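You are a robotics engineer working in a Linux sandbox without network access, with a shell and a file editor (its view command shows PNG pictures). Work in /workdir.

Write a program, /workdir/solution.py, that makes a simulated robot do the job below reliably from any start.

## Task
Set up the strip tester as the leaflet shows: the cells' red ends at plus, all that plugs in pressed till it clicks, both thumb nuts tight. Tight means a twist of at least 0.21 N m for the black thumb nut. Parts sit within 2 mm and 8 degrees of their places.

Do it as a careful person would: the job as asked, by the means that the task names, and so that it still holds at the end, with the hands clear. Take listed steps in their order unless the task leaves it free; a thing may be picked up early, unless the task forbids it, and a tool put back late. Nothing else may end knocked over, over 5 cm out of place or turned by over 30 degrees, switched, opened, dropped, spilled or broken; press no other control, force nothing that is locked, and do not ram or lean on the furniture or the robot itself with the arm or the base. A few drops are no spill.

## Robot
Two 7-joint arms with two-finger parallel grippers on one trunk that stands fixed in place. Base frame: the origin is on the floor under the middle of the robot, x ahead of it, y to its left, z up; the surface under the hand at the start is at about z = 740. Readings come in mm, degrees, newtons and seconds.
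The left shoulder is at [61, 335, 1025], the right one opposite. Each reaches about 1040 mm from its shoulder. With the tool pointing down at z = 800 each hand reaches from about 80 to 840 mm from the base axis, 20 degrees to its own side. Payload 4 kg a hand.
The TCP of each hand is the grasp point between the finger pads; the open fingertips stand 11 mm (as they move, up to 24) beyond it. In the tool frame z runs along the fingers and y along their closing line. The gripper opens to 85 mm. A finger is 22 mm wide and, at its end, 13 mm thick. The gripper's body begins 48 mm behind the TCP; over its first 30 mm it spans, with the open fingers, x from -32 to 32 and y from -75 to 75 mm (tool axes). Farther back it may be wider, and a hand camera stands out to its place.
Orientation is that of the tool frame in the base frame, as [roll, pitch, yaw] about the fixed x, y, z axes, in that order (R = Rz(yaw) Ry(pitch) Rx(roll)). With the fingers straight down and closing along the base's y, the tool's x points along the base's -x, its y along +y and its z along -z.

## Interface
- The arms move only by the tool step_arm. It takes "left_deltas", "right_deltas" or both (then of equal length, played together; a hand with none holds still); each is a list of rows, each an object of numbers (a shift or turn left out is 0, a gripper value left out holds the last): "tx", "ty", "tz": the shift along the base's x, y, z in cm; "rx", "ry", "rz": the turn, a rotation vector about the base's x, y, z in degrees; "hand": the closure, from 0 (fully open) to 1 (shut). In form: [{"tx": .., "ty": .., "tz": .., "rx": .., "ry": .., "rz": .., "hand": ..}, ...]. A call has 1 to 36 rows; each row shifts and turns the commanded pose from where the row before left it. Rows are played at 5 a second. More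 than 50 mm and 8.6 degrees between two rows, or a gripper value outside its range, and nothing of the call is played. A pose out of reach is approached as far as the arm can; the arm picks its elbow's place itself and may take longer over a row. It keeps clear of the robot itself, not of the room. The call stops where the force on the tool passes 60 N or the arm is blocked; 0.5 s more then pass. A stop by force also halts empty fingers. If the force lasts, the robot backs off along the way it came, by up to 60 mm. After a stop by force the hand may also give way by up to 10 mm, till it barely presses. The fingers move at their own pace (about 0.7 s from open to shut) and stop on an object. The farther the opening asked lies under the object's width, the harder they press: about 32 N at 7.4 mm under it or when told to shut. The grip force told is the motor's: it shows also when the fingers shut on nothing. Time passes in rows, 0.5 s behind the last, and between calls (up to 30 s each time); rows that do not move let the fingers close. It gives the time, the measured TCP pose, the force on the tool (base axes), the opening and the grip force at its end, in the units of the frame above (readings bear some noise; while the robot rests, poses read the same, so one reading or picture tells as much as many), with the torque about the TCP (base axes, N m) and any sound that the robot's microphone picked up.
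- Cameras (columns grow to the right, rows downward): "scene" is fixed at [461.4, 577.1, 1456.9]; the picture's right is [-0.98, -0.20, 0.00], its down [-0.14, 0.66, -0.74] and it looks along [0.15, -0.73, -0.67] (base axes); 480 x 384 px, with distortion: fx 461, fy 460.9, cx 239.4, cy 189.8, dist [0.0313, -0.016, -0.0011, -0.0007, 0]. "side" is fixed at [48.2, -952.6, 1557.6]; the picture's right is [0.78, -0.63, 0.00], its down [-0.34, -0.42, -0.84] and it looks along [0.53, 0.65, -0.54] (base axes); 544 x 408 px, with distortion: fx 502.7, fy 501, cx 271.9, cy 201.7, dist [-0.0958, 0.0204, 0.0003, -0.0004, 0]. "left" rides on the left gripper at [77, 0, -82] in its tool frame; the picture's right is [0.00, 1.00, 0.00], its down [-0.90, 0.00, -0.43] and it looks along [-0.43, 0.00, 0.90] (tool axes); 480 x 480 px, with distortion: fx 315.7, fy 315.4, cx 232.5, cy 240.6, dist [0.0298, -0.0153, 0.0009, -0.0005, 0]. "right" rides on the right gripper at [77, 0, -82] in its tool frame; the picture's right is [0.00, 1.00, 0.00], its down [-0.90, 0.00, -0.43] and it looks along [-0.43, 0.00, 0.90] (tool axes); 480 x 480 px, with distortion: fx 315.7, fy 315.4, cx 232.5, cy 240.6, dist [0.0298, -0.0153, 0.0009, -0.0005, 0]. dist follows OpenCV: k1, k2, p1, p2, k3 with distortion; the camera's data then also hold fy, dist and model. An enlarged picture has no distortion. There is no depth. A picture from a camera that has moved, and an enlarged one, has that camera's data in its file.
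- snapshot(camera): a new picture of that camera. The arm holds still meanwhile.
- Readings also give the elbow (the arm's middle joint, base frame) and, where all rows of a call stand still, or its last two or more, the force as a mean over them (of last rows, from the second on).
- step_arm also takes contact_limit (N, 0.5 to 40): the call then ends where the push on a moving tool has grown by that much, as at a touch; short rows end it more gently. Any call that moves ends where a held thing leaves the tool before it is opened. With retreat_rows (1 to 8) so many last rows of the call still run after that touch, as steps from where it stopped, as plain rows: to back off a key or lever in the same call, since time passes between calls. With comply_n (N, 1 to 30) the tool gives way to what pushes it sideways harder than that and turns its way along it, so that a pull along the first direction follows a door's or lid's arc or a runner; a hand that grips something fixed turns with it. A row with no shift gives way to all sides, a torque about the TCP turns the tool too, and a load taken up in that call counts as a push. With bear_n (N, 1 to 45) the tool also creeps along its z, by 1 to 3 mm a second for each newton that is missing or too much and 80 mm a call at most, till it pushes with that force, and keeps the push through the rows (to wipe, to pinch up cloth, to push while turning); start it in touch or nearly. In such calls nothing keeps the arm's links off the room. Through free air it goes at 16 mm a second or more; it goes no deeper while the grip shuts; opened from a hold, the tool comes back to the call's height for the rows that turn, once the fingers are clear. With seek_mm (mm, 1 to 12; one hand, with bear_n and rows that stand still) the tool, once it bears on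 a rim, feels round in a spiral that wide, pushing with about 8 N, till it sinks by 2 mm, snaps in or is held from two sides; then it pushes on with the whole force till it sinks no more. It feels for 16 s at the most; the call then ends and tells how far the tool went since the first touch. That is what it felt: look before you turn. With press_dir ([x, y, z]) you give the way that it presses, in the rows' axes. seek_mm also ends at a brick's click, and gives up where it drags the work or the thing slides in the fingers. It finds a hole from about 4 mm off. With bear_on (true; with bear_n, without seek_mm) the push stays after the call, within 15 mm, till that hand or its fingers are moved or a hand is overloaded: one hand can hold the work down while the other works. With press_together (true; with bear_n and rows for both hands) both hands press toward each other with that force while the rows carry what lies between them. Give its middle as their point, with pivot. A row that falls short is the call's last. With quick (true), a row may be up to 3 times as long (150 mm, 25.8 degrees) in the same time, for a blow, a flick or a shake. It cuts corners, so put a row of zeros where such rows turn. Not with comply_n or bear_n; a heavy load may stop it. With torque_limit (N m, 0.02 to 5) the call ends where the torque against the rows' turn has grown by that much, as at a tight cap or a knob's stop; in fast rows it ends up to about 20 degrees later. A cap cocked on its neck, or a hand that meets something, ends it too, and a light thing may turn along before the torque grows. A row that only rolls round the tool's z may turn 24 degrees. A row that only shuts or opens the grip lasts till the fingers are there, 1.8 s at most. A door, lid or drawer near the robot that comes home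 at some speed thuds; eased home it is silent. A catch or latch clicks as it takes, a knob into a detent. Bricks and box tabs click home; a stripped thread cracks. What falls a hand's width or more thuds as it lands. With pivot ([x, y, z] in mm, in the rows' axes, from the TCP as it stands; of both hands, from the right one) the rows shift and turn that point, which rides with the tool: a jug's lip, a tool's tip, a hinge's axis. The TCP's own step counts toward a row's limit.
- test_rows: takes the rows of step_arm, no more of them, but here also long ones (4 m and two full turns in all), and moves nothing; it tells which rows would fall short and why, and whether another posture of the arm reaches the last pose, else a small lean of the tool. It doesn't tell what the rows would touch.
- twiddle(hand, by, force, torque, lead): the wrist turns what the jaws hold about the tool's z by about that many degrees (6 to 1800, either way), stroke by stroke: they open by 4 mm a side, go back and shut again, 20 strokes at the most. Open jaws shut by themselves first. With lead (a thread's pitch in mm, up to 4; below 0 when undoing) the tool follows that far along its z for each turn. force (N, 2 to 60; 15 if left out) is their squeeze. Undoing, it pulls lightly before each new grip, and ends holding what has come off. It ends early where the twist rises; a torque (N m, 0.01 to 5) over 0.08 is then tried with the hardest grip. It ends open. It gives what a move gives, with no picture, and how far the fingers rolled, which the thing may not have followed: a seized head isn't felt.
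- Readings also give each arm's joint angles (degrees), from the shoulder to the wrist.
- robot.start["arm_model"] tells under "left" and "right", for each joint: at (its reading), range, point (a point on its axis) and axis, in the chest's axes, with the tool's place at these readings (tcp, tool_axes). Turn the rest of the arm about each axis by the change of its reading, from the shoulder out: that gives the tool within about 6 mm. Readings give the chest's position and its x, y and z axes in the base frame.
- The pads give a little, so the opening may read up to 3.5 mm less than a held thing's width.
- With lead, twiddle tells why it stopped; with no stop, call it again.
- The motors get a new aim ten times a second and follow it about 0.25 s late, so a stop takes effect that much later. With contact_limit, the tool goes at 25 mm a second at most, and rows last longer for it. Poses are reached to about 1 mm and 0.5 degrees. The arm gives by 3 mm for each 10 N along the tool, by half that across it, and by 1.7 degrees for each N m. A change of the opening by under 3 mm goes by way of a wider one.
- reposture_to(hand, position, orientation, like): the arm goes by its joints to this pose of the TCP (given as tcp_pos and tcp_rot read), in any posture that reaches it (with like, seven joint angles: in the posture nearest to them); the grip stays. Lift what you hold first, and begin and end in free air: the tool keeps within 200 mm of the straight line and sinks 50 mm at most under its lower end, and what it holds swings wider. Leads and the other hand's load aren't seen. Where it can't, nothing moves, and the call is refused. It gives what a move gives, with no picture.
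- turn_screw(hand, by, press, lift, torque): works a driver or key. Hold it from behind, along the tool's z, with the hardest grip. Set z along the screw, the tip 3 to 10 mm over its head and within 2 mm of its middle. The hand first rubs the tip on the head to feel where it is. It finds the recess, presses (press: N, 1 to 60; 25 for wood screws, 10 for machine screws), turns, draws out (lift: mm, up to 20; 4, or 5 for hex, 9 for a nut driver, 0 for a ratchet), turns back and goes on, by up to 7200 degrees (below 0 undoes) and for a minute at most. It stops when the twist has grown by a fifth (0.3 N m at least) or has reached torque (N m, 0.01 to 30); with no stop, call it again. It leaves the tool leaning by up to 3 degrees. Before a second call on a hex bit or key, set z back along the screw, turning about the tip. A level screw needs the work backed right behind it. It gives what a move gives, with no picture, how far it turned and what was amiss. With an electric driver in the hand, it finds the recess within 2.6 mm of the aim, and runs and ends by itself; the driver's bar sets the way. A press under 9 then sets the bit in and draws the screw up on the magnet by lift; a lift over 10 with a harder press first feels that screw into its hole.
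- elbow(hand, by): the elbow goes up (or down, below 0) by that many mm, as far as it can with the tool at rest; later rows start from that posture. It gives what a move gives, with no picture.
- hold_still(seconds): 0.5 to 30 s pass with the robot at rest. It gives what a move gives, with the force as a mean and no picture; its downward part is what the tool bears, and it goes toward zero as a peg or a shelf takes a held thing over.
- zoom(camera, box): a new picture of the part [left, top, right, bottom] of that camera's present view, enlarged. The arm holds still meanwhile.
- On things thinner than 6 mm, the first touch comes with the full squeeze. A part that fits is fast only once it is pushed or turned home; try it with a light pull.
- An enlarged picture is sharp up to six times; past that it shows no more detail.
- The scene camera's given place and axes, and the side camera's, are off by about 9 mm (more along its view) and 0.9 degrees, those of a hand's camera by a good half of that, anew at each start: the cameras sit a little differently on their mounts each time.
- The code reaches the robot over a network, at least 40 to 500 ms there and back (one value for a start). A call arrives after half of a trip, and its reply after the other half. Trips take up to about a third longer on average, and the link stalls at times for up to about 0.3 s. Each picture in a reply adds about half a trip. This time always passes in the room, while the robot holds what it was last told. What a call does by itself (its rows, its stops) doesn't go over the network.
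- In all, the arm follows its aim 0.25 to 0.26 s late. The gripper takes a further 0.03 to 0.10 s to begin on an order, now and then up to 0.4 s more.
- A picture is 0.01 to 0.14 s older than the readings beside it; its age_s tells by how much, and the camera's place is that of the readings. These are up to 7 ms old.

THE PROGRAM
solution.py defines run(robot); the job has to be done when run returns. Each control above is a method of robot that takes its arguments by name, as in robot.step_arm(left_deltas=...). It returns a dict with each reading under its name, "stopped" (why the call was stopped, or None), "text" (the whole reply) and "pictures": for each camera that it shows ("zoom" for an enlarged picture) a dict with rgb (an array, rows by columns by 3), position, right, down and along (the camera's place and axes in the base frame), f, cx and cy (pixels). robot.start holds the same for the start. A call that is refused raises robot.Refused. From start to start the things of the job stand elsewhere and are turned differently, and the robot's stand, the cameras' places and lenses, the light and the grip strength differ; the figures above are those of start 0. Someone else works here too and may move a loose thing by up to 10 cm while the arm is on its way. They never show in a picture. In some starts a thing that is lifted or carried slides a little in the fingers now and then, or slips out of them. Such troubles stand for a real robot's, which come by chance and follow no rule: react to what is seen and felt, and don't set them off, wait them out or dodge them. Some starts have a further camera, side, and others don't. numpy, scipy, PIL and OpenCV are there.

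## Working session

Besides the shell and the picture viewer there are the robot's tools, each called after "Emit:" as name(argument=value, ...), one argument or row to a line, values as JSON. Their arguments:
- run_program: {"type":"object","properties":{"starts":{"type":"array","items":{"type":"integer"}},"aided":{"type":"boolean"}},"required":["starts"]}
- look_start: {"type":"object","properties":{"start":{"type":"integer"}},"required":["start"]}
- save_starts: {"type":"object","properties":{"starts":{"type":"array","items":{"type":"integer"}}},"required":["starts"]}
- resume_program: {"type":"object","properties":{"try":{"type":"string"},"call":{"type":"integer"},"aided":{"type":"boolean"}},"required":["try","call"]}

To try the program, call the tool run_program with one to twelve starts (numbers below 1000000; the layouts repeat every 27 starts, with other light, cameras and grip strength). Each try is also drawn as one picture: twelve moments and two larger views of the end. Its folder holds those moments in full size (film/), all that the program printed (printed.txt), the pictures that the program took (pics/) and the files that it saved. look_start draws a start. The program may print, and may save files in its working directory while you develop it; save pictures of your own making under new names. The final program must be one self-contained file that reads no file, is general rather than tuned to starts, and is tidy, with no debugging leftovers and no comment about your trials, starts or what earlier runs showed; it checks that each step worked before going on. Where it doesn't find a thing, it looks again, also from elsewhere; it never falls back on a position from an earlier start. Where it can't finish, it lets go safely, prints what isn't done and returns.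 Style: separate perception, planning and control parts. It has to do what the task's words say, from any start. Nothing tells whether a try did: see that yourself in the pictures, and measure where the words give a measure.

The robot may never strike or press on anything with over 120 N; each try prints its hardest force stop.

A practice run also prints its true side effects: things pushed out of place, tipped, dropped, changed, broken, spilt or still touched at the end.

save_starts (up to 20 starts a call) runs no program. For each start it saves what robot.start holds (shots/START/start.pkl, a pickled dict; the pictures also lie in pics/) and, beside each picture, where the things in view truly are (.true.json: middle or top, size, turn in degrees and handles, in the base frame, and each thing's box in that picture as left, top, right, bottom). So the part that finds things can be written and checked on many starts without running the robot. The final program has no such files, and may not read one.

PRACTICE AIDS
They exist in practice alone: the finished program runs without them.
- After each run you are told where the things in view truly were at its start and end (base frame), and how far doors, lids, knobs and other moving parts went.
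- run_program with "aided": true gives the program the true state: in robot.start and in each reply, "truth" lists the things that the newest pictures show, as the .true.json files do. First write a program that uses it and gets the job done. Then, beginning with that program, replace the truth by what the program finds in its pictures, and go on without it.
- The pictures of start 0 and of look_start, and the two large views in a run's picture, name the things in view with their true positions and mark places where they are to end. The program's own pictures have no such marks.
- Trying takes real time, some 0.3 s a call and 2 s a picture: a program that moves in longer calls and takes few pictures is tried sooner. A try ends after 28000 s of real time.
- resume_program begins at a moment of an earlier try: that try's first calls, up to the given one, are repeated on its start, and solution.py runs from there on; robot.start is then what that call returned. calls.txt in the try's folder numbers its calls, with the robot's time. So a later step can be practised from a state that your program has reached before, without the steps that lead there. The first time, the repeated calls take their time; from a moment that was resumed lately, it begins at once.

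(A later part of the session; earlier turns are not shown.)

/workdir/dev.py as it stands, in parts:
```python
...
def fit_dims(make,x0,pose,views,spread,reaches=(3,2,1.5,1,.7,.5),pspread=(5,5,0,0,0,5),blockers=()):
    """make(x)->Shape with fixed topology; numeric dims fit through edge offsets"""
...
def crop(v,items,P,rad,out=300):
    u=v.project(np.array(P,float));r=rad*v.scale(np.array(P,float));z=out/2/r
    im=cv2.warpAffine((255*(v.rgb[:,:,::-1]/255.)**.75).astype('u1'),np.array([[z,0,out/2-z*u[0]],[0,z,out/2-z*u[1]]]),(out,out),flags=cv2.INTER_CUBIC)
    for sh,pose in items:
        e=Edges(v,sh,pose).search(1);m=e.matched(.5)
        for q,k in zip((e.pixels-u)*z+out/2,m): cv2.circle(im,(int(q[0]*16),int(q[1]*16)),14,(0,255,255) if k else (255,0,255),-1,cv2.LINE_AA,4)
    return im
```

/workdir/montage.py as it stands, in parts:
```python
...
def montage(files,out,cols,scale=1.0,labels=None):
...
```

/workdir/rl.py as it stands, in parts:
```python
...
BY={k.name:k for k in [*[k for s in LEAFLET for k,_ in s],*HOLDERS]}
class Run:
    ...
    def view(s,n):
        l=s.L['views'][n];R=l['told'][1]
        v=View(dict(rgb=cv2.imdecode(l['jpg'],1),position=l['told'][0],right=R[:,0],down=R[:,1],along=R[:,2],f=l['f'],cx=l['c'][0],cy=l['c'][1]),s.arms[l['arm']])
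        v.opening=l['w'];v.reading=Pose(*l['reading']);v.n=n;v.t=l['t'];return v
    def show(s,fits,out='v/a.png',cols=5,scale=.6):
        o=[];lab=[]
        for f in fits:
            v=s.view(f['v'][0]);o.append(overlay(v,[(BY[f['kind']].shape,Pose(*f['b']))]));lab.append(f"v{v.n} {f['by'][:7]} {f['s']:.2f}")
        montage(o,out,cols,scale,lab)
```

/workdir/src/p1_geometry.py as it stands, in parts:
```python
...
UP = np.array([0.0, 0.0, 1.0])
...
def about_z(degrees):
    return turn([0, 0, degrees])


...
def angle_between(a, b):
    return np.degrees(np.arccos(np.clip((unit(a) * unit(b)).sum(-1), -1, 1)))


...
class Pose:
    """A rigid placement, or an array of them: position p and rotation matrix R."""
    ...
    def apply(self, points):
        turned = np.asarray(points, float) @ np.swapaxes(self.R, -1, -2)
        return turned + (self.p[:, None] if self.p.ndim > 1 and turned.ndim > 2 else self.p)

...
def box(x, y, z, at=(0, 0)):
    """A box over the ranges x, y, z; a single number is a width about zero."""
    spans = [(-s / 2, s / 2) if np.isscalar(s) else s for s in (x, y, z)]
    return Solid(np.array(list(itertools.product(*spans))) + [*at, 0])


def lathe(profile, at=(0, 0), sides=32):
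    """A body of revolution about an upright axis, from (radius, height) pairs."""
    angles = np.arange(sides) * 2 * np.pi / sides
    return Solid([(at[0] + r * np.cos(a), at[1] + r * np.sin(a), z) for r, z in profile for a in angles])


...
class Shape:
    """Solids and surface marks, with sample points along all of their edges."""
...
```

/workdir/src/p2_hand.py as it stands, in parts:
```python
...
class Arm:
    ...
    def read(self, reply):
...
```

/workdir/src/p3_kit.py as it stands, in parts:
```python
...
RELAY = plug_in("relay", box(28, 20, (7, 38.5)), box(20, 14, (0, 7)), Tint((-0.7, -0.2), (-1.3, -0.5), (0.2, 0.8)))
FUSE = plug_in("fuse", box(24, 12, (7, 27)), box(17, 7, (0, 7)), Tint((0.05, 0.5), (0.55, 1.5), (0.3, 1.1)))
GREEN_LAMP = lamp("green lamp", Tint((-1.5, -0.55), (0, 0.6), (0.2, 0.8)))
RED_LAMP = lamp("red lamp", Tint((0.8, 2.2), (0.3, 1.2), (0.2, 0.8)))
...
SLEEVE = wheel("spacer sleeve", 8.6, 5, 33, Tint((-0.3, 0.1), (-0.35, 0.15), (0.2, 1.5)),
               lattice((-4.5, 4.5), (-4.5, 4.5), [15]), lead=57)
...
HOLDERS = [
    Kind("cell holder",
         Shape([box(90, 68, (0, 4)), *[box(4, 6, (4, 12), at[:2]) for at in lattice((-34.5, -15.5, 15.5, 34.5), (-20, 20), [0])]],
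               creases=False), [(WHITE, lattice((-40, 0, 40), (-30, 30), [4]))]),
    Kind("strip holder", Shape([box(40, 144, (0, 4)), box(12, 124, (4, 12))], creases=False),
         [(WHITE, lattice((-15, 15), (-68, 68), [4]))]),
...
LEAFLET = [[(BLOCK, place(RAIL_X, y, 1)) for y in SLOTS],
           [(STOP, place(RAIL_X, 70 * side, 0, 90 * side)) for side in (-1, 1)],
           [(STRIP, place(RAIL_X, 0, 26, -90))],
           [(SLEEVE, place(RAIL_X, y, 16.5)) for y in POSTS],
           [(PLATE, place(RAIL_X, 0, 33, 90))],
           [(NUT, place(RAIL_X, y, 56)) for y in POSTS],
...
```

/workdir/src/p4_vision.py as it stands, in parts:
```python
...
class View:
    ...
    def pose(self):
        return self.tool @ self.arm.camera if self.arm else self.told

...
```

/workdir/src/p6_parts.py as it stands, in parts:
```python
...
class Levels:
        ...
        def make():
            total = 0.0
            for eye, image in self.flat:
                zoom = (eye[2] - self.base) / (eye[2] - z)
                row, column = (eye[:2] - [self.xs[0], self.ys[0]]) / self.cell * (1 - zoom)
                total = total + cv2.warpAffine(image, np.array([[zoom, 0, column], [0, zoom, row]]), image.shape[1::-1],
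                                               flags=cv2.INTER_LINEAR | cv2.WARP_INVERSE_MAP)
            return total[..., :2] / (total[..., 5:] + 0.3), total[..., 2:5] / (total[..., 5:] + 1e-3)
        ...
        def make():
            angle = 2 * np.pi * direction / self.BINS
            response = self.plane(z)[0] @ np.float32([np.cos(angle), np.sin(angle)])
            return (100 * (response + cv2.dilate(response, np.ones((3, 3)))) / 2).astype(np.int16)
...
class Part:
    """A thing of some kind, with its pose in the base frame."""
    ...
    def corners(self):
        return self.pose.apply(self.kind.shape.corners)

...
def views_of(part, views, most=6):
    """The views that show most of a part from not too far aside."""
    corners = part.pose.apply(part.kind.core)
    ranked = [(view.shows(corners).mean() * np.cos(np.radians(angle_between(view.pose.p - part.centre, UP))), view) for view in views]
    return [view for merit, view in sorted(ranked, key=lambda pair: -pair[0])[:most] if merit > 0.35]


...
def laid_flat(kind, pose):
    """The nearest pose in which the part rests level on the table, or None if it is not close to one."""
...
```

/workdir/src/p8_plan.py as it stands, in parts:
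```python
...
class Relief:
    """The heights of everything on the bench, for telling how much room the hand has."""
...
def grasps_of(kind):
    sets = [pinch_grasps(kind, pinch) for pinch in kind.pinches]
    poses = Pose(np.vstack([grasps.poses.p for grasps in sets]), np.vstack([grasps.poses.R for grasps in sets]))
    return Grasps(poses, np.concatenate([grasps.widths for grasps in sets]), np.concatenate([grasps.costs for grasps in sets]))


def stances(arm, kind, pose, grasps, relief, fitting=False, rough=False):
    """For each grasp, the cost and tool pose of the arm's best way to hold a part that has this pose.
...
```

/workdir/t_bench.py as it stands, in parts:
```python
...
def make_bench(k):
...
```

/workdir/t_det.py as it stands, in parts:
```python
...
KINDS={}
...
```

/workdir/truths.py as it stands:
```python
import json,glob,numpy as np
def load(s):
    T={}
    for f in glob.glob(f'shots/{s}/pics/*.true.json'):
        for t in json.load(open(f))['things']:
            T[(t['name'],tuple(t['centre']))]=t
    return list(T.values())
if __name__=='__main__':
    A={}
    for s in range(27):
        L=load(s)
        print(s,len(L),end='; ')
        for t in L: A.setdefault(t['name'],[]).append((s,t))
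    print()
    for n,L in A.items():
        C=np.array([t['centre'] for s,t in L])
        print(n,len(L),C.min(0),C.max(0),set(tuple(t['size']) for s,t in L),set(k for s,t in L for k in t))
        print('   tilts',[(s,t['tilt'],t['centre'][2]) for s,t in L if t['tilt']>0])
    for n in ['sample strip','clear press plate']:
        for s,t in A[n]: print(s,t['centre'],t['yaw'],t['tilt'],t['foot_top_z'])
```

```bash
cd /workdir; cat > sh.sh <<'EOF'
#!/bin/bash
# sh.sh run t0 t1
d=$(ls -d runs/*_start$1 | tail -1); [ -d "runs/$1" ] && d=runs/$1
awk -v a=$2 -v b=$3 '$1+0>=a && $1+0<=b' $d/log.txt | grep -v 'contact_limit=6 *$' | sed -E 's/stopped in row ([0-9]+) \((left|right) hand\):/r\1/; s/contact_limit/cl/; s/ +/ /g; s/\[ /[/g; s/\]\[[-0-9. ]*\] F/] F/' | cut -c1-${4:-190}
EOF
chmod +x sh.sh; ./sh.sh 4 385 415 | grep -v -E 'grip|travel'; echo; ./sh.sh 4 480 660 | grep -v -E ' travel'
```

```text
 386.6 ~ sight sample strip v42 s0.88 c1.00 [-0.2 0.6 -0.0][-0.0 0.0 -0.0]
 390.7 . slide L 5 [482.0 -60.8 776.7] y89 l[1 0] e [-0.2 -0.3 0.2] F [0.0 1.0 -0.6] T [4 -1 0] w47.4/0 j49/47 sw1 cl=5 
 397.3 . slide L 4 [482.3 -60.6 802.8] y90 l[1 0] e [-0.0 -0.4 0.2] F [0.9 0.5 0.0] T [2 4 0] w34.2/33 j50/47 sw2 
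 397.3 take -> <sample strip [0.4 0.1 19.9] t180 h-0 s1.00>
 397.3 FIT L <sample strip [0.4 0.1 19.9] t180 h-0 s1.00> [659.1 10.0 800.0]
 401.2 ~ seen_in_hand sample strip v43 s0.66 c0.60 [0.3 0.2 0.4][-0.3 -0.2 -0.0]
 401.2 ~ seen_in_hand sample strip v43 s0.67 c0.62 [0.3 0.1 0.4][-0.4 -0.2 0.0]
 401.2 INSERT L sample strip [659.2 10.7 823.0]
 402.7 . slide L 1 [659.6 10.5 833.3] y90 l[0 0] e [0.4 -0.2 0.3] F [-0.8 0.4 -0.3] T [-1 1 1] w34.2/32 j63/62 sw1 cl=5 
 408.4 . slide L 5 [659.9 10.8 822.9] y90 l[1 0] e [0.7 0.1 2.9] F [-0.3 0.8 2.8] T [-13 -4 3] w34.2/33 j63/62 sw1 cl=4 
 408.4 insert -> True
 408.4 LET_GO L <sample strip [0.6 0.2 20.3] t180 h-0 s0.67>
 410.9 . slide L 2 [660.4 10.6 837.8] y90 l[1 0] e [0.7 -0.2 -0.1] F [0.3 0.0 -0.2] T [1 1 0] w52.1/0 j63/62 sw1 
 410.9 let_go -> <sample strip [659.9 10.0 802.6] t0 h-90 s1.00>
 413.9 ~ sight sample strip v44 s0.89 c1.00 [0.7 0.5 0.2][-0.6 0.3 0.0]
 413.9 fit -> True
 413.9 plan 17.5s
 413.9 TAKE <move 3.2 L <spacer sleeve [632.7 -253.3 756.5] t0 h-2 s0.69> pick [629.5 -239.2 781.5] y103 l[7 -29] w17 to [659.1 114.0 790.5] fit>

 487.0 ~ sight spacer sleeve v48 s0.87 c1.00 [-0.6 -0.5 -0.0][-0.0 -0.0 -0.3]
 491.0 . slide R 5 [519.8 -52.0 778.6] y4 l[40 3] e [-0.7 0.3 0.3] F [0.1 -0.3 -0.2] T [-1 -1 -2] w35.6/0 j29/19 sw14 cl=5 
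 494.4 . grip R 1 [520.6 -52.1 776.3] y4 l[40 3] e [0.1 0.1 0.1] F [0.4 0.6 -0.2] T [1 0 -2] w17.3/33 j29/18 sw15 
 496.0 . slide R 4 [521.1 -51.5 804.2] y4 l[40 3] e [0.5 0.7 -0.0] F [0.4 0.1 -0.2] T [0 0 0] w17.3/33 j34/26 sw13 
 496.0 take -> <spacer sleeve [0.1 -0.2 25.8] t140 h-180 s1.00>
 496.0 FIT R <spacer sleeve [0.1 -0.2 25.8] t140 h-180 s1.00> [659.1 -94.0 790.5]
 510.7 ~ seen_in_hand spacer sleeve v49 s0.59 c0.63 [0.5 -0.0 0.2][0.0 0.5 -0.0]
 510.7 ~ seen_in_hand spacer sleeve v49 s0.75 c0.64 [0.5 -0.1 0.1][0.0 0.4 -0.0]
 510.7 INSERT R spacer sleeve [658.8 -110.4 810.6]
 512.1 . slide R 1 [659.4 -111.0 872.2] y90 l[0 40] e [0.6 -0.6 0.6] F [-0.5 0.1 0.7] T [-3 -1 2] w17.3/33 j-68/-69 sw2 cl=5 
 517.7 . slide R 26 [658.7 -110.7 865.9] y90 l[0 40] e [-0.1 -0.3 58.3] F [-0.3 -1.4 -0.8] T [2 2 -3] w17.3/33 j-66/-68 sw1 cl=4 STOP:r4 TOUCH
 538.9 . seek R 3 [658.1 -112.6 809.7] y88 l[2 42] e [-0.6 -1.9 -56.2] F [-1.4 -1.2 11.7] T [17 -3 3] w17.3/33 j-61/-61 sw1 bear_n=10 seek_mm=4 
 539.9 . unload R 1 [658.0 -112.4 809.8] y88 l[2 42] e [-0.1 -0.0 0.7] F [0.5 0.5 7.3] T [21 -6 0] w17.3/33 j-61/-62 sw2 
 540.8 . unload R 1 [657.9 -112.4 809.8] y88 l[2 42] e [-0.2 0.2 -0.3] F [2.2 2.3 6.2] T [26 -9 1] w17.3/33 j-61/-61 sw1 
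 541.8 . unload R 1 [658.0 -112.5 809.8] y88 l[2 42] e [-0.2 -0.0 -0.7] F [0.7 2.2 5.6] T [19 -7 -8] w17.3/33 j-61/-62 sw1 
 542.8 . unload R 1 [658.0 -112.5 809.8] y88 l[2 42] e [-0.1 -0.0 -0.9] F [2.1 2.2 3.7] T [20 -6 0] w17.3/33 j-61/-61 sw1 
 543.8 . unload R 1 [658.0 -112.5 809.8] y88 l[2 42] e [-0.2 -0.1 -0.8] F [1.5 2.1 4.2] T [16 -7 -4] w17.3/33 j-61/-61 sw1 
 544.8 . unload R 1 [658.0 -112.5 809.8] y88 l[2 42] e [-0.2 -0.1 -0.8] F [1.8 2.1 2.8] T [15 -5 -5] w17.3/34 j-61/-62 sw2 
 544.8 insert -> True
 544.8 LET_GO R <spacer sleeve [0.6 -0.3 25.9] t140 h-180 s0.75>
 546.1 . grip R 1 [657.5 -115.0 807.3] y88 l[1 41] e [-0.5 -2.5 -2.8] F [-0.3 -0.5 -0.6] T [3 -1 -1] w35.1/0 j-62/-63 sw1 
 547.6 . slide R 3 [658.3 -113.4 833.4] y88 l[2 42] e [0.3 -0.9 0.3] F [0.4 0.1 0.2] T [2 -1 -1] w35.1/0 j-63/-64 sw0 
 547.6 let_go -> <spacer sleeve [658.9 -95.7 790.0] t1 h88 s1.00>
 549.6 ~ sight spacer sleeve v50 s0.77 c1.00 [-0.4 -0.9 -0.2][0.8 -0.2 -0.0]
 549.6 fit -> True
 549.6 plan 2.7s
 549.6 TAKE <move 1.0 R <press plate [484.5 149.9 755.2] t3 h90 s0.84> pick [483.9 147.5 768.7] y90 l[3 10] w48 to [659.1 10.0 807.0] fit>
 556.2 ~ sight press plate v51 s0.95 c1.00 [0.7 -0.4 -0.0][-0.0 0.0 0.0]
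 560.4 . slide R 5 [483.9 146.9 770.9] y90 l[3 10] e [-0.6 -0.2 0.2] F [0.3 0.7 -0.5] T [-2 3 5] w66.3/0 j-117/-131 sw13 cl=5 
 566.1 . grip R 1 [484.5 147.0 768.8] y90 l[2 10] e [-0.0 -0.1 0.1] F [0.2 -1.5 -0.7] T [6 0 -3] w47.7/32 j-116/-131 sw14 
 567.7 . slide R 4 [483.7 147.8 796.8] y90 l[2 10] e [-0.8 0.7 0.1] F [0.2 1.1 -1.5] T [-3 0 -1] w47.7/32 j-118/-132 sw15 
 567.7 take -> <press plate [-0.1 -0.1 13.8] t170 h180 s1.00>
 567.7 FIT R <press plate [-0.1 -0.1 13.8] t170 h180 s1.00> [659.1 10.0 807.0]
 571.6 ~ seen_in_hand press plate v52 s0.93 c1.00 [-0.3 0.1 0.5][-0.1 -0.1 -0.2]
 571.6 ~ seen_in_hand press plate v52 s0.92 c1.00 [-0.3 0.2 0.4][-0.0 -0.1 0.1]
 571.6 INSERT R press plate [659.1 7.1 825.0]
 573.0 . slide R 1 [658.9 6.7 852.7] y90 l[0 10] e [-0.2 -0.4 -0.3] F [-0.3 0.5 -1.8] T [-1 -2 4] w47.7/33 j-105/-113 sw15 cl=5 
 580.3 . slide R 13 [659.3 6.7 823.9] y90 l[0 10] e [0.2 -0.4 1.9] F [-0.3 0.5 2.1] T [-15 -5 -2] w47.7/32 j-104/-112 sw15 cl=4 
 580.3 insert -> True
 580.3 LET_GO R <press plate [-0.4 0.1 14.3] t170 h180 s0.93>
 581.6 . grip R 1 [659.3 6.8 822.6] y90 l[0 10] e [0.1 -0.2 -0.1] F [0.2 0.1 0.4] T [-3 -1 1] w66.3/0 j-104/-112 sw14 
 582.8 . slide R 2 [659.5 7.0 839.0] y90 l[0 10] e [0.3 0.3 0.1] F [-0.5 0.5 0.4] T [-2 -4 -2] w66.3/0 j-104/-112 sw15 
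 582.8 let_go -> <press plate [659.3 9.6 809.9] t0 h90 s1.00>
 585.0 ~ sight press plate v53 s0.94 c1.00 [0.4 0.2 -2.4][0.7 -0.0 0.1]
 585.0 fit -> True
 585.0 plan 13.5s
 585.0 TAKE <move 0.2 R <thumb nut [692.2 -217.1 747.5] t0 h-1 s0.77> pick [692.1 -225.1 768.3] y89 l[0 0] w28 to [659.1 -94.0 830.0] fit>
 601.9 ~ sight thumb nut v54 s0.95 c1.00 [-0.2 -0.6 0.0][0.0 -0.0 0.8]
 605.7 . slide R 5 [691.6 -225.6 769.7] y90 l[0 0] e [-0.4 0.1 -0.6] F [0.1 -0.6 -0.9] T [-2 0 2] w46.1/0 j-87/-100 sw19 cl=5 
 610.9 . grip R 1 [691.9 -225.5 768.8] y90 l[0 0] e [-0.1 0.1 0.3] F [0.0 0.0 -1.1] T [-3 3 1] w28.1/33 j-87/-99 sw18 
 612.5 . slide R 4 [691.8 -225.5 797.4] y90 l[0 0] e [-0.1 0.1 0.8] F [-0.7 0.1 0.2] T [1 3 -2] w28.1/32 j-87/-99 sw19 
 612.5 take -> <thumb nut [-7.6 -0.2 21.3] t180 h-180 s1.00>
 612.5 FIT R <thumb nut [-7.6 -0.2 21.3] t180 h-180 s1.00> [659.1 -94.0 830.0]
 616.1 ~ seen_in_hand thumb nut v55 s0.72 c1.00 [0.2 0.0 0.1][0.0 -0.2 0.0]
 616.1 ~ seen_in_hand thumb nut v55 s0.72 c1.00 [0.2 0.1 0.1][0.1 -0.2 0.0]
 616.1 INSERT R thumb nut [662.8 -100.5 851.4]
 617.5 . slide R 1 [663.2 -100.4 863.6] y120 l[0 0] e [0.4 0.1 -0.3] F [-0.6 -0.8 -0.2] T [3 -2 -1] w27.5/33 j-73/-81 sw14 cl=5 
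 623.5 . slide R 6 [663.1 -100.8 851.2] y120 l[0 0] e [0.3 -0.3 2.8] F [-0.1 -1.2 0.7] T [-2 5 -1] w27.5/33 j-73/-81 sw13 cl=4 STOP:r6 TOUCH
 623.5 insert -> True
 623.5 LET_GO R <thumb nut [-7.4 0.0 21.4] t180 h-180 s0.72>
 624.8 . grip R 1 [663.0 -99.9 851.2] y120 l[0 0] e [-0.1 0.9 0.0] F [-0.2 -0.1 0.3] T [-2 1 2] w46.4/0 j-73/-81 sw13 
 626.0 . slide R 2 [662.9 -100.8 867.3] y120 l[0 0] e [-0.2 0.0 1.1] F [0.6 -0.7 -0.7] T [0 1 -1] w46.4/0 j-73/-81 sw13 
 626.0 let_go -> <thumb nut [659.4 -94.3 829.8] t0 h120 s1.00>
 628.3 ~ sight thumb nut v56 s0.83 c1.00 [-0.1 -0.2 -0.2][0.0 0.3 -0.0]
 628.3 fit -> True
 628.3 TIGHTEN <thumb nut [659.1 -94.0 830.0] t0 h-0 s1.00>
 639.1 . slide R 6 [659.7 -94.9 842.5] y-32 l[0 0] e [0.6 -0.9 -0.4] F [0.3 -0.4 0.2] T [2 -1 2] w37.7/0 j116/126 sw21 cl=5 
 640.3 . grip R 1 [659.8 -94.5 842.9] y-32 l[0 0] e [0.5 -0.1 0.2] F [1.3 0.0 -0.4] T [4 1 1] w27.7/15 j116/126 sw21 
 647.3 . tighten R 31 [659.1 -93.3 841.4] y88 l[0 0] e [0.0 0.7 -0.5] F [0.2 1.9 0.5] T [-5 0 5] w27.7/15 j-100/-114 sw22 torque_limit=0.13 
 648.5 . grip R 1 [658.7 -94.3 841.5] y88 l[0 0] e [-0.4 -0.6 -0.2] F [0.5 0.5 0.5] T [0 1 0] w37.6/0 j-100/-114 sw22 
 655.5 . turn_back R 31 [659.1 -94.0 842.8] y-32 l[0 0] e [0.0 0.0 -0.1] F [-0.1 -0.3 0.5] T [-1 -3 4] w37.6/0 j115/126 sw22 
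 656.6 . grip R 1 [659.1 -94.2 842.9] y-32 l[0 0] e [0.0 -0.2 0.1] F [-1.0 -0.1 0.1] T [3 2 4] w27.5/16 j115/126 sw23 
```

```bash
cd /workdir; ./sh.sh 4 775 816 150| grep -E 'tighten'; ./sh.sh 4 1169 1215 | head -40; grep -h '~' runs/015_start*/log.txt | awk '{print $3,$4,$5,$(NF>9?NF:0)*0}' >/dev/null; python3 - <<'EOF'
import pickle,collections,numpy as np
S=collections.defaultdict(list)
for d in('015_start4','015_start6'):
    for f in pickle.load(open(f'/workdir/runs/{d}/log.pkl','rb'))['fits']: S[f['kind'],f['step']].append(round(f['s'],2))
for k in sorted(S):print(k,min(S[k]),max(S[k]),end='; ')
EOF
```

```text
 775.5 . tighten R 31 [658.9 -94.2 842.3] y88 l[0 0] e [-0.2 -0.2 0.4] F [-1.1 -2.2 1.1] T [-7 -6 4] w27.7/16 j-101/-114 sw22 torque_limit=0.13 
 792.0 . tighten R 31 [659.1 -94.3 842.4] y88 l[0 0] e [0.0 -0.3 0.5] F [0.0 -1.2 3.2] T [-1 2 6] w27.4/15 j-100/-114 sw23 torque_limit=0.13 
 804.6 . tighten R 31 [660.2 -94.7 843.1] y-35 l[0 0] e [1.1 -0.7 1.2] F [2.1 0.6 -0.1] T [-7 -3 -6] w27.3/15 j114/123 sw21 torque_limit=0.13 STOP:r3 
 809.0 . tighten R 1 [658.9 -94.1 843.3] y-35 l[0 0] e [-0.2 -0.1 0.4] F [-0.2 -0.3 -0.3] T [1 -4 21] w27.2/32 j114/124 sw20 
 810.0 . tighten R 1 [659.0 -94.1 843.2] y-38 l[0 0] e [-0.1 -0.1 0.3] F [-0.8 -0.8 3.4] T [10 1 21] w27.2/33 j111/121 sw20 
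 810.9 . tighten R 1 [658.9 -94.1 843.2] y-40 l[0 0] e [-0.2 -0.1 0.3] F [0.0 0.1 0.5] T [11 -6 29] w26.8/33 j109/118 sw18 
 811.9 . tighten R 1 [658.9 -94.1 843.2] y-44 l[0 0] e [-0.2 -0.1 0.3] F [-0.8 -0.4 2.5] T [0 -7 36] w27.2/33 j106/114 sw19 
 815.4 tighten -> None
1169.2 . travel R 5 [580.7 115.5 889.4] y-90 l[0 0] e [-0.9 -0.4 -0.6] F [0.7 -0.9 0.5] T [-2 2 -4] w32.0/0 j42/49 sw25 
1169.2 ~ sight cell v65 s0.98 c0.98 [0.3 -0.3 0.2][2.5 -0.0 0.1]
1169.2 fit -> True
1169.2 plan 2.0s
1169.2 TAKE <move 0.6 R <fuse [535.6 -134.9 750.8] t5 h88 s0.63> pick [529.2 -134.8 776.7] y178 l[5 0] w24 to [581.1 -4.0 775.0] fit>
1175.9 . travel R 14 [524.5 -135.2 860.5] y178 l[5 0] e [0.7 -0.5 -1.0] F [0.0 0.8 0.8] T [-4 2 -1] w41.8/0 j-31/-29 sw4 
1175.9 ~ sight fuse v66 s0.94 c1.00 [0.3 -0.1 -0.0][0.0 0.0 -0.5]
1178.2 . travel R 4 [529.8 -134.9 808.1] y177 l[5 0] e [0.3 -0.0 -0.5] F [-0.3 0.0 0.7] T [2 1 2] w41.8/0 j-33/-29 sw5 
1180.3 . slide R 6 [529.9 -135.0 778.1] y178 l[5 0] e [0.4 -0.2 -0.6] F [-0.3 1.3 0.0] T [1 4 1] w41.8/0 j-34/-30 sw4 cl=5 
1185.6 . grip R 1 [530.6 -134.9 776.4] y177 l[5 0] e [0.6 -0.0 -0.2] F [-0.5 -0.8 -0.2] T [-1 -3 -3] w24.2/33 j-34/-30 sw4 
1187.2 . slide R 4 [530.3 -135.0 805.8] y177 l[5 0] e [0.1 -0.1 1.3] F [-0.6 -0.3 0.8] T [5 0 1] w24.2/33 j-33/-29 sw3 
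1187.2 take -> <fuse [3.0 0.0 25.9] t180 h-90 s1.00>
1187.2 FIT R <fuse [3.0 0.0 25.9] t180 h-90 s1.00> [581.1 -4.0 775.0]
1190.2 . travel R 24 [488.6 -112.1 875.1] y-166 l[4 0] e [-92.5 -105.2 45.6] F [0.2 0.3 0.1] T [4 -3 -2] w0.0/19 j-22/-17 sw6 STOP:r9 the held thing left the tool; the commanded pose is now 
1190.2 SEARCH fuse [488.6 -112.1 875.1]
1193.4 . travel R 9 [451.8 -135.0 954.5] y140 l[11 6] e [-0.1 -0.6 0.7] F [-0.5 -0.3 0.6] T [-3 0 2] w85.2/0 j-65/-66 sw1 
1196.5 . travel R 8 [405.6 -112.4 940.4] y180 l[24 0] e [0.8 -0.3 -0.3] F [0.0 -0.7 0.1] T [2 -3 0] w85.2/0 j-69/-70 sw0 
1198.6 . travel R 3 [416.6 -69.4 939.7] y-180 l[21 -12] e [0.4 0.3 -0.9] F [0.0 1.2 0.1] T [-2 0 -3] w85.2/0 j-72/-71 sw1 
1202.0 . travel R 9 [488.9 -70.8 953.8] y140 l[0 -12] e [-0.5 -1.4 -0.1] F [0.0 -0.3 0.3] T [1 0 1] w85.2/0 j-78/-80 sw1 
1202.0 find v67+4 0.7s <fuse [498.5 -157.1 752.0] t90 h11 s0.50>
1202.0 search -> None
1202.0 fit -> False
1202.0 plan 0.9s
1202.0 TAKE <move 7.6 R <fuse [498.5 -157.1 752.0] t90 h11 s0.50> pick [497.9 -181.4 772.8] y89 l[1 40] w12 to [581.1 -4.0 775.0] fit>
1208.2 . travel R 14 [497.0 -219.2 843.1] y88 l[1 40] e [0.1 0.8 -0.7] F [-0.2 1.0 0.1] T [2 1 1] w30.4/0 j-46/-41 sw7 
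1208.2 ~ sight fuse v71 s0.86 c1.00 [0.2 -0.7 -0.0][0.0 0.0 -1.5]
1210.5 . travel R 4 [496.7 -182.0 797.7] y87 l[2 40] e [-0.7 0.1 -0.1] F [0.2 -0.8 -0.2] T [3 4 2] w29.8/0 j-42/-35 sw10 
1212.2 . slide R 5 [497.2 -181.8 775.3] y87 l[2 40] e [-0.2 0.3 0.5] F [0.6 -0.4 0.0] T [-2 -1 1] w30.2/0 j-39/-31 sw13 cl=5 
('cell', 'bring') 0.48 0.63; ('cell', 'fit') 0.98 0.98; ('cell', 'take') 0.79 0.88; ('end stop', 'bring') 0.8 0.99; ('end stop', 'fit') 0.98 1.0; ('end stop', 'take') 0.99 1.0; ('fuse', 'bring') 0.35 0.35; ('fuse', 'fit') 0.89 0.89; ('fuse', 'take') 0.86 0.94; ('green lamp', 'bring') 0.4 0.5; ('green lamp', 'fit') 0.76 0.76; ('green lamp', 'take') 0.67 0.67; ('press plate', 'bring') 0.92 0.93; ('press plate', 'fit') 0.94 0.94; ('press plate', 'take') 0.95 0.95; ('probe block', 'bring') 0.64 0.98; ('probe block', 'fit') 0.99 1.0; ('probe block', 'take') 0.99 1.0; ('red lamp', 'bring') 0.96 0.98; ('red lamp', 'fit') 0.76 0.76; ('red lamp', 'take') 0.6 0.6; ('relay', 'bring') 0.6 0.61; ('relay', 'fit') 0.66 0.66; ('relay', 'take') 0.81 0.81; ('sample strip', 'bring') 0.64 0.8; ('sample strip', 'fit') 0.89 0.89; ('sample strip', 'take') 0.88 0.88; ('spacer sleeve', 'bring') 0.44 0.75; ('spacer sleeve', 'fit') 0.77 0.99; ('spacer sleeve', 'take') 0.72 0.87; ('thumb nut', 'bring') 0.72 0.8; ('thumb nut', 'fit') 0.83 1.0; ('thumb nut', 'take') 0.95 0.97; 
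```

```bash
cd /workdir; cat > t1.py <<'EOF'
exec(open('rl.py').read())
r=Run('015_start4' and 'runs/015_start4');F=[f for f in r.fits if f['step']=='bring'][::2]
r.show([F[i] for i in(0,6,8,9,10,11,12,14,15,16,17,18,19)]+[f for f in r.fits if f['v'][0] in(66,53)],cols=5,scale=.55)
EOF
export OMP_NUM_THREADS=1 OPENBLAS_NUM_THREADS=1; python3 t1.py
cat > t2.py <<'EOF'
exec(open('t_bench.py').read().rsplit("if __name__",1)[0])
b,arms=make_bench(4);T=b.tester.pose
for st in LEAFLET[:3]:
    for k,g in st:b.fitted.append(Part(k,T@g))
g=grasps_of(SLEEVE);R=Relief(b);goal=T@LEAFLET[3][0][1]
c,t=stances(arms[1],SLEEVE,goal,g,R,True);lean=angle_between(t.R[:,:,2],-UP)
for l in(0,10,20,30,40):
    i=np.flatnonzero((abs(lean-l)<3)&np.isfinite(c));i=i[np.argsort((c+g.costs)[i])[:3]];print(l,[(round(c[k],1),round(g.costs[k],1),(t.p[k]-goal.p).round().tolist()) for k in i])
print(len(g.costs),{k.name:len(grasps_of(k).costs) for k in KINDS})
for k in range(13):
    P=[Part(BY[n],Pose(p,R)) for n,p,R in pickle.load(open(f'cal/parts{k}.pkl','rb'))]
    print(k,[(p.kind.name[:5],round(p.pose.tilt),round(p.corners[:,2].min()-740,1)) for p in P if not p.kind.perches and p.kind not in HOLDERS and laid_flat(p.kind,p.pose) is None])
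EOF
python3 t2.py | sed 's/np.float64//g'
```

```text
0 [((7.1), (0.8), [0.0, 0.0, 30.0]), ((6.9), (1.4), [0.0, 0.0, 33.0]), ((13.3), (0.1), [2.0, -8.0, 20.0])]
10 [((6.7), (1.4), [1.0, -2.0, 33.0]), ((7.0), (1.4), [1.0, -2.0, 33.0]), ((13.4), (0.0), [0.0, -4.0, 22.0])]
20 [((6.6), (1.4), [3.0, -11.0, 30.0]), ((6.8), (1.4), [0.0, -4.0, 33.0]), ((6.9), (1.4), [-1.0, 4.0, 33.0])]
30 [((1.9), (1.5), [4.0, -15.0, 27.0]), ((2.0), (1.5), [0.0, -10.0, 31.0]), ((2.1), (1.5), [4.0, -15.0, 27.0])]
40 [((2.3), (0.1), [0.0, -13.0, 16.0]), ((1.7), (0.7), [0.0, -17.0, 20.0]), ((2.2), (0.3), [0.0, -15.0, 18.0])]
479 {'probe block': 2110, 'end stop': 1780, 'sample strip': 5286, 'spacer sleeve': 479, 'press plate': 1624, 'thumb nut': 555, 'cell': 896, 'fuse': 2114, 'relay': 1666, 'green lamp': 1122, 'red lamp': 1122}
0 [('relay', 1, (-2.2)), ('fuse', 4, (-2.3))]
1 [('fuse', 3, (-2.9))]
2 [('fuse', 3, (-2.5))]
3 [('fuse', 4, (-2.4))]
4 [('fuse', 3, (-2.9))]
5 [('fuse', 5, (-3.0))]
6 [('red l', 2, (-2.1)), ('fuse', 3, (-3.6))]
7 []
8 [('green', 3, (-2.0)), ('fuse', 4, (-3.0))]
9 []
10 [('probe', 2, (1.4))]
11 []
12 []
```

View /workdir/v/a.png

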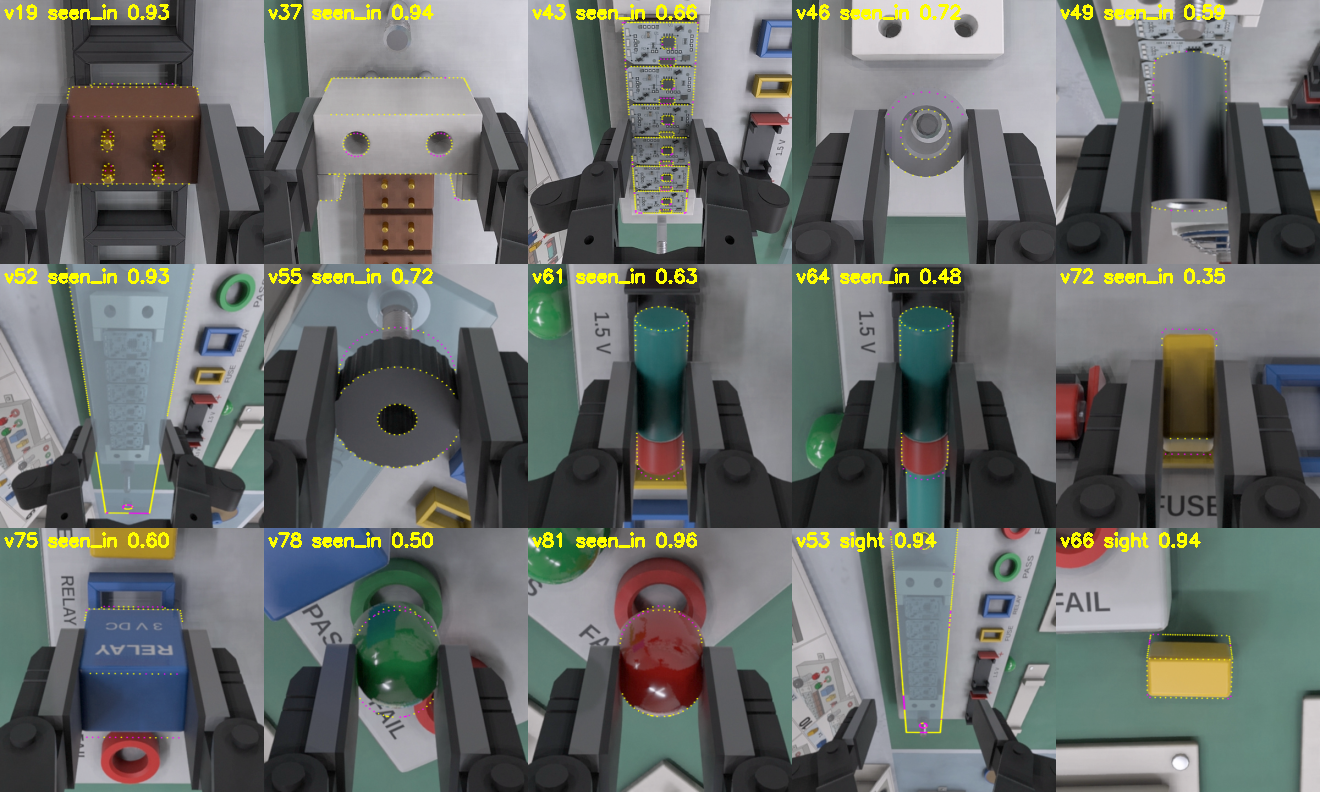

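```bash
cd /workdir; cat > t1.py <<'EOF'
exec(open('rl.py').read())
r=Run('runs/015_start4');S=[r.view(i) for i in range(18) if i not in(3,12)]
def mk(x): return Shape([box(x[0],x[1],(x[2],x[3]))])
def ml(x): return Shape([lathe([(x[0],x[1]),(x[0],x[2]),(x[0]*.92,x[2]+(x[3]-x[2])*.4),(x[0]*.7,x[2]+(x[3]-x[2])*.72),(x[0]*.38,x[2]+(x[3]-x[2])*.93),(.5,x[3])],sides=24)],creases=False)
o=[]
for kind,make,x0 in((FUSE,mk,[24,12,7,25]),(RELAY,mk,[28,20,7,37]),(GREEN_LAMP,ml,[9.7,7,17,26]),(RED_LAMP,ml,[9.7,7,17,26])):
    f=[f for f in r.fits if f['kind']==kind.name and f['step']=='take'][0];p=Pose(*f['b']);c=p.apply(kind.shape.centre);p=Pose([*c[:2],740],about_z(p.heading))
    V=views_of(Part(kind,p),S,8);h=r.view(f['v'][0])
    x,q,e=fit_dims(make,x0,p,V+[h],[2,2,3,3],(2,1.5,1,1,.7,.7),(3,3,0,0,0,4));print(kind.name,x,e,len(V))
    f2=[f for f in r.fits if f['kind']==kind.name and f['step']=='fit'][0];h2=r.view(f2['v'][0])
    for v in V[:3]+[h]: o.append(crop(v,[(make(x),q)],q.p+[0,0,15],28,260))
    o.append(crop(h2,[(make(x),Pose(*f2['a']))],f2['a'][0]+[0,0,15],28,260))
montage(o,'v/a.png',5,1)
EOF
export OMP_NUM_THREADS=1 OPENBLAS_NUM_THREADS=1; python3 t1.py
```

```text
fuse [23.57 11.88  8.59 24.23] 0.2272317493087147 8
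relay [27.57 20.16  7.61 36.93] 0.23711588775237136 6
green lamp [ 9.7  7.  17.  26. ] 0.2855570815450464 8
red lamp [ 9.7  7.  17.  26. ] 0.25246544736486437 7
```

View /workdir/v/a.png

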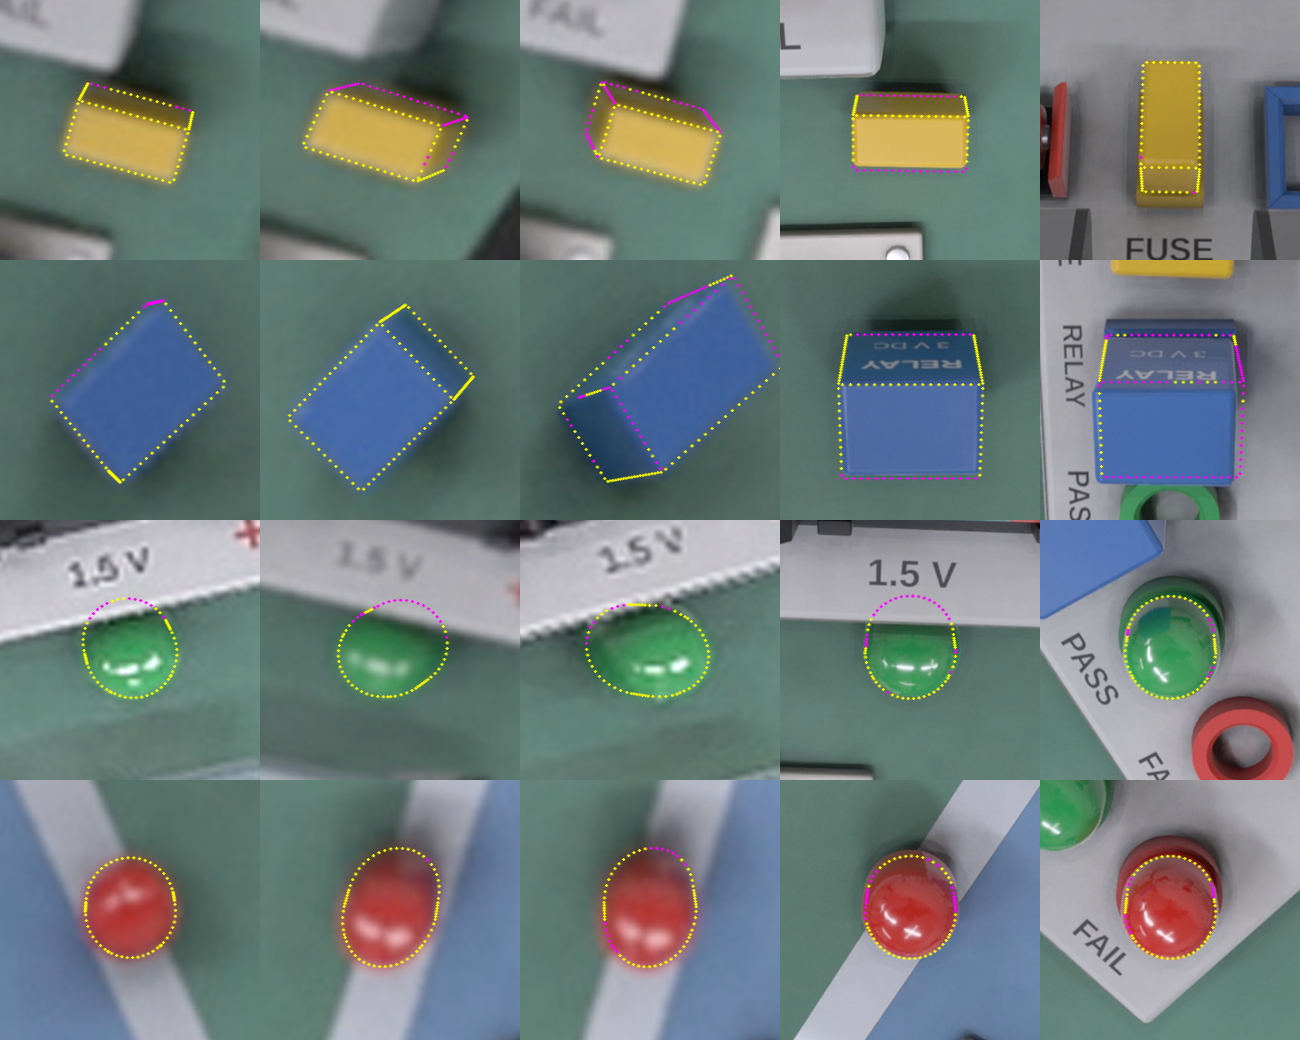

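```bash
cd /workdir; ./sh.sh 4 1090 1400 170 | grep -E 'INSERT|cl=4|cl=13|seek|~ s.*(relay|lamp)' ; echo; ./sh.sh 015_start6 60 480 150 | grep -E 'INSERT|cl=4|cl=13|seek' | head -40 | cut -c1-150 | sed -E 's/ T \[[-0-9 ]*\]//; s/ j[-0-9\/]* sw[0-9]*//'
```

```text
1109.4 INSERT R cell [581.0 49.6 805.7]
1116.9 . slide R 7 [581.4 48.6 810.5] y-90 l[0 0] e [0.4 -1.0 7.8] F [1.3 -1.1 -0.2] T [-1 -3 -1] w14.4/33 j42/54 sw26 cl=4 STOP:r6 TOUCH
1119.2 . slide R 8 [581.5 48.8 805.6] y-90 l[0 0] e [0.1 0.2 5.9] F [-3.6 -4.3 8.5] T [-13 11 0] w14.4/33 j42/54 sw24 cl=13 HEARD:snap
1153.1 INSERT R cell [581.8 115.4 805.0]
1159.3 . slide R 7 [581.9 114.5 810.3] y-90 l[0 -1] e [0.1 -0.9 8.3] F [0.1 -2.5 1.1] T [-8 0 -2] w14.4/32 j40/49 sw25 cl=4 STOP:r5 TOUCH
1161.7 . slide R 8 [581.5 114.5 804.8] y-90 l[0 -1] e [-0.4 0.0 5.8] F [-6.7 -8.1 9.9] T [-3 13 -1] w14.4/33 j41/49 sw25 cl=13 HEARD:snap
1226.2 INSERT R fuse [560.3 -4.0 812.9]
1232.3 . slide R 6 [560.5 -3.5 819.4] y-180 l[50 0] e [0.2 0.5 9.5] F [1.3 0.7 -1.2] T [4 -4 1] w11.7/33 j-84/-152 sw45 cl=4 STOP:r4 TOUCH
1236.7 . seek R 3 [560.6 -3.2 815.3] y179 l[50 -1] e [0.1 0.3 -4.1] F [0.1 0.8 -0.5] T [1 -2 3] w11.7/33 j-84/-153 sw44 bear_n=10 seek_mm=4 STOP:r3 it sank and bears agai
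1238.9 . slide R 6 [560.5 -3.4 814.3] y179 l[50 -1] e [-0.1 -0.2 7.4] F [0.7 -0.5 -0.2] T [4 8 0] w11.7/33 j-84/-154 sw45 cl=13 STOP:r6 TOUCH
1248.9 ~ sight relay v74 s0.81 c1.00 [0.6 -0.0 -0.0][0.0 -0.0 1.3]
1264.5 ~ seen_in_hand relay v75 s0.60 c0.80 [0.4 -0.0 0.1][-0.0 -1.1 -0.0]
1264.5 ~ seen_in_hand relay v75 s0.61 c0.80 [0.4 -0.0 0.0][-0.0 -1.1 0.0]
1264.5 INSERT R relay [581.1 -38.2 815.1]
1271.8 . slide R 6 [580.9 -37.8 821.1] y-90 l[0 1] e [-0.2 0.4 9.0] F [-1.3 -0.1 -0.9] T [0 1 -1] w28.1/33 j48/61 sw19 cl=4 STOP:r5 TOUCH
1282.2 . seek R 3 [579.7 -38.8 816.2] y-90 l[2 3] e [-1.2 -1.0 -4.9] F [0.6 0.9 0.8] T [-6 9 2] w28.1/33 j48/62 sw18 bear_n=10 seek_mm=4 STOP:r3 it sank and bears again, 
1284.0 . slide R 5 [579.7 -38.8 816.2] y-90 l[2 3] e [0.0 0.0 7.1] F [-3.3 -1.8 12.2] T [-10 22 -1] w28.1/33 j48/62 sw18 cl=13 
1291.5 ~ sight relay v76 s0.66 c0.53 [-0.6 -0.9 -0.1][-0.1 -1.3 0.3]
1305.5 ~ sight green lamp v77 s0.67 c0.63 [0.7 0.3 -0.0][0.0 0.0 -0.1]
1322.0 ~ seen_in_hand green lamp v78 s0.50 c0.73 [0.0 -0.0 0.0][-0.0 -0.1 0.0]
1322.0 ~ seen_in_hand green lamp v78 s0.40 c0.70 [-0.1 -0.0 -0.1][-0.0 0.3 -0.0]
1322.0 INSERT R green lamp [577.9 -78.5 811.0]
1329.2 . slide R 6 [578.1 -78.5 813.3] y-120 l[1 0] e [0.2 0.0 5.3] F [0.5 0.0 0.4] T [-9 -8 -1] w19.0/33 j24/34 sw13 cl=4 STOP:r6 TOUCH HEARD:snap
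1331.3 . slide R 6 [578.0 -78.4 813.2] y-120 l[0 0] e [-0.1 0.1 8.2] F [-0.9 -0.4 0.3] T [-4 -13 -1] w19.0/33 j24/34 sw13 cl=13 STOP:r6 TOUCH
1335.9 ~ sight green lamp v79 s0.76 c0.88 [0.3 0.2 0.4][-0.2 0.4 0.2]
1346.9 ~ sight red lamp v80 s0.60 c0.84 [0.7 0.1 0.0][-0.0 -0.0 -0.6]
1362.3 ~ seen_in_hand red lamp v81 s0.96 c0.97 [0.3 0.0 0.0][0.0 -0.1 -0.0]
1362.3 ~ seen_in_hand red lamp v81 s0.98 c0.97 [0.3 0.1 0.0][0.0 -0.1 -0.0]
1362.3 INSERT R red lamp [576.4 -111.5 811.6]
1366.8 . slide R 6 [577.0 -110.8 811.3] y-135 l[0 0] e [0.6 0.7 2.7] F [0.6 0.8 -0.5] T [6 10 1] w19.3/33 j14/21 sw10 cl=4 STOP:r6 TOUCH HEARD:snap
1368.6 . slide R 5 [577.0 -110.9 811.3] y-135 l[0 0] e [0.0 -0.1 6.0] F [-2.5 0.7 8.6] T [4 6 5] w19.3/33 j14/22 sw10 cl=13 
1376.1 ~ sight red lamp v82 s0.76 c0.75 [0.1 0.4 0.4][-0.1 0.2 -0.2]

 110.2 INSERT R probe block [509.1 -87.6 811.2]
 113.8 . slide R 6 [509.0 -87.6 811.1] y-90 l[0 0] e [-0.1 -0.0 2.9] F [0.0 1.1 -1.5] w29.9/26 cl=4 STOP:r6 TOUCH HEARD:snap
 115.6 . slide R 5 [509.1 -87.6 811.1] y-90 l[0 0] e [0.1 0.0 6.0] F [-3.0 -1.7 8.9] w29.9/26 cl=13 
 144.2 INSERT R probe block [509.1 -112.9 809.3]
 151.9 . slide R 6 [508.6 -113.3 814.6] y-90 l[0 0] e [-0.5 -0.4 8.3] F [0.0 1.0 -0.1] w30.0/26 cl=4 STOP:r5 TOUCH
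 154.0 . seek R 3 [508.9 -112.4 809.6] y-90 l[0 0] e [0.3 0.9 -5.0] F [0.0 -0.2 0.5] w30.0/26 bear_n=10 seek_mm=4 STOP:r3 it 
 156.0 . slide R 5 [508.9 -112.4 809.6] y-90 l[0 0] e [0.0 0.0 6.3] F [-0.3 0.1 0.7] w30.0/26 cl=13 STOP:r5 TOUCH
 179.0 INSERT R probe block [509.1 -137.5 810.6]
 187.0 . slide R 6 [509.1 -137.4 810.6] y-90 l[0 10] e [-0.0 0.1 3.0] F [1.3 0.2 -1.0] w30.1/26 cl=4 STOP:r6 TOUCH HEARD:snap
 188.8 . slide R 5 [509.1 -137.4 810.6] y-90 l[0 10] e [0.0 0.0 6.0] F [-2.8 -3.1 10.0] w30.1/26 cl=13 
 218.2 INSERT R probe block [509.1 -155.3 809.1]
 223.8 . slide R 6 [509.8 -155.1 814.2] y-90 l[0 0] e [0.7 0.2 8.1] F [-0.9 0.2 0.0] w30.1/26 cl=4 STOP:r5 TOUCH
 226.3 . seek R 3 [508.8 -155.3 809.0] y-90 l[0 0] e [-1.0 -0.2 -5.2] F [-0.8 -0.8 0.0] w30.1/26 bear_n=10 seek_mm=4 STOP:r3 it
 228.1 . slide R 5 [508.8 -155.3 809.0] y-90 l[0 0] e [0.0 0.0 6.0] F [-2.9 -1.4 11.9] w30.1/26 cl=13 
 259.8 INSERT R probe block [509.2 -183.0 811.8]
 267.9 . slide R 6 [509.0 -183.7 812.1] y90 l[0 19] e [-0.2 -0.7 3.3] F [-1.2 -2.6 -1.1] w30.0/26 cl=4 STOP:r6 TOUCH HEARD:s
 270.0 . slide R 5 [509.0 -183.7 812.1] y90 l[0 19] e [-0.2 -0.4 6.1] F [-0.2 -1.2 -0.6] w30.0/26 cl=13 STOP:r5 TOUCH
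 299.9 INSERT R probe block [509.3 -204.0 811.3]
 307.6 . slide R 6 [509.5 -204.2 816.2] y90 l[0 20] e [0.2 -0.2 7.9] F [-0.1 0.2 1.7] w30.0/25 cl=4 STOP:r5 TOUCH
 309.7 . seek R 3 [508.9 -204.4 811.3] y90 l[0 20] e [-0.6 -0.2 -4.9] F [0.3 0.0 -0.2] w30.0/26 bear_n=10 seek_mm=4 STOP:r3 i
 311.5 . slide R 5 [508.9 -204.4 811.3] y90 l[0 20] e [0.0 0.0 6.0] F [-2.9 -0.7 12.7] w30.0/26 cl=13 
 345.2 INSERT R end stop [509.3 -210.1 804.1]
 351.7 . slide R 7 [509.4 -209.5 803.8] y90 l[0 0] e [0.1 0.6 2.7] F [0.8 -0.5 1.1] w47.9/26 cl=4 STOP:r7 TOUCH
 380.1 INSERT R end stop [509.5 -70.5 804.6]
 387.4 . slide R 6 [509.6 -70.5 814.0] y90 l[0 1] e [0.1 0.0 12.4] F [-1.0 -0.7 0.5] w48.3/26 cl=4 STOP:r3 TOUCH
 392.6 . seek R 3 [509.7 -72.8 804.3] y90 l[0 1] e [0.1 -2.3 -9.7] F [-0.6 -0.1 0.2] w48.3/26 bear_n=10 seek_mm=4 STOP:r3 
 423.0 INSERT R sample strip [509.0 -135.5 824.9]
 430.8 . slide R 6 [510.0 -136.3 824.9] y90 l[0 -10] e [1.0 -0.8 3.0] F [-0.9 0.1 0.5] w34.1/26 cl=4 STOP:r6 TOUCH
 469.4 INSERT R spacer sleeve [509.4 -255.7 806.7]
 473.6 . slide R 26 [509.6 -256.0 861.9] y89 l[0 40] e [0.2 -0.3 58.2] F [0.2 0.1 0.5] w17.5/26 cl=4 STOP:r4 TOUCH
 479.4 . seek R 3 [508.5 -256.7 806.1] y90 l[0 41] e [-1.1 -0.7 -55.8] F [0.6 -0.6 1.1] w17.2/26 bear_n=10 seek_mm=4 STOP:r3 ils: cannot access 'runs/*_start015_start6': No such file or directory
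```

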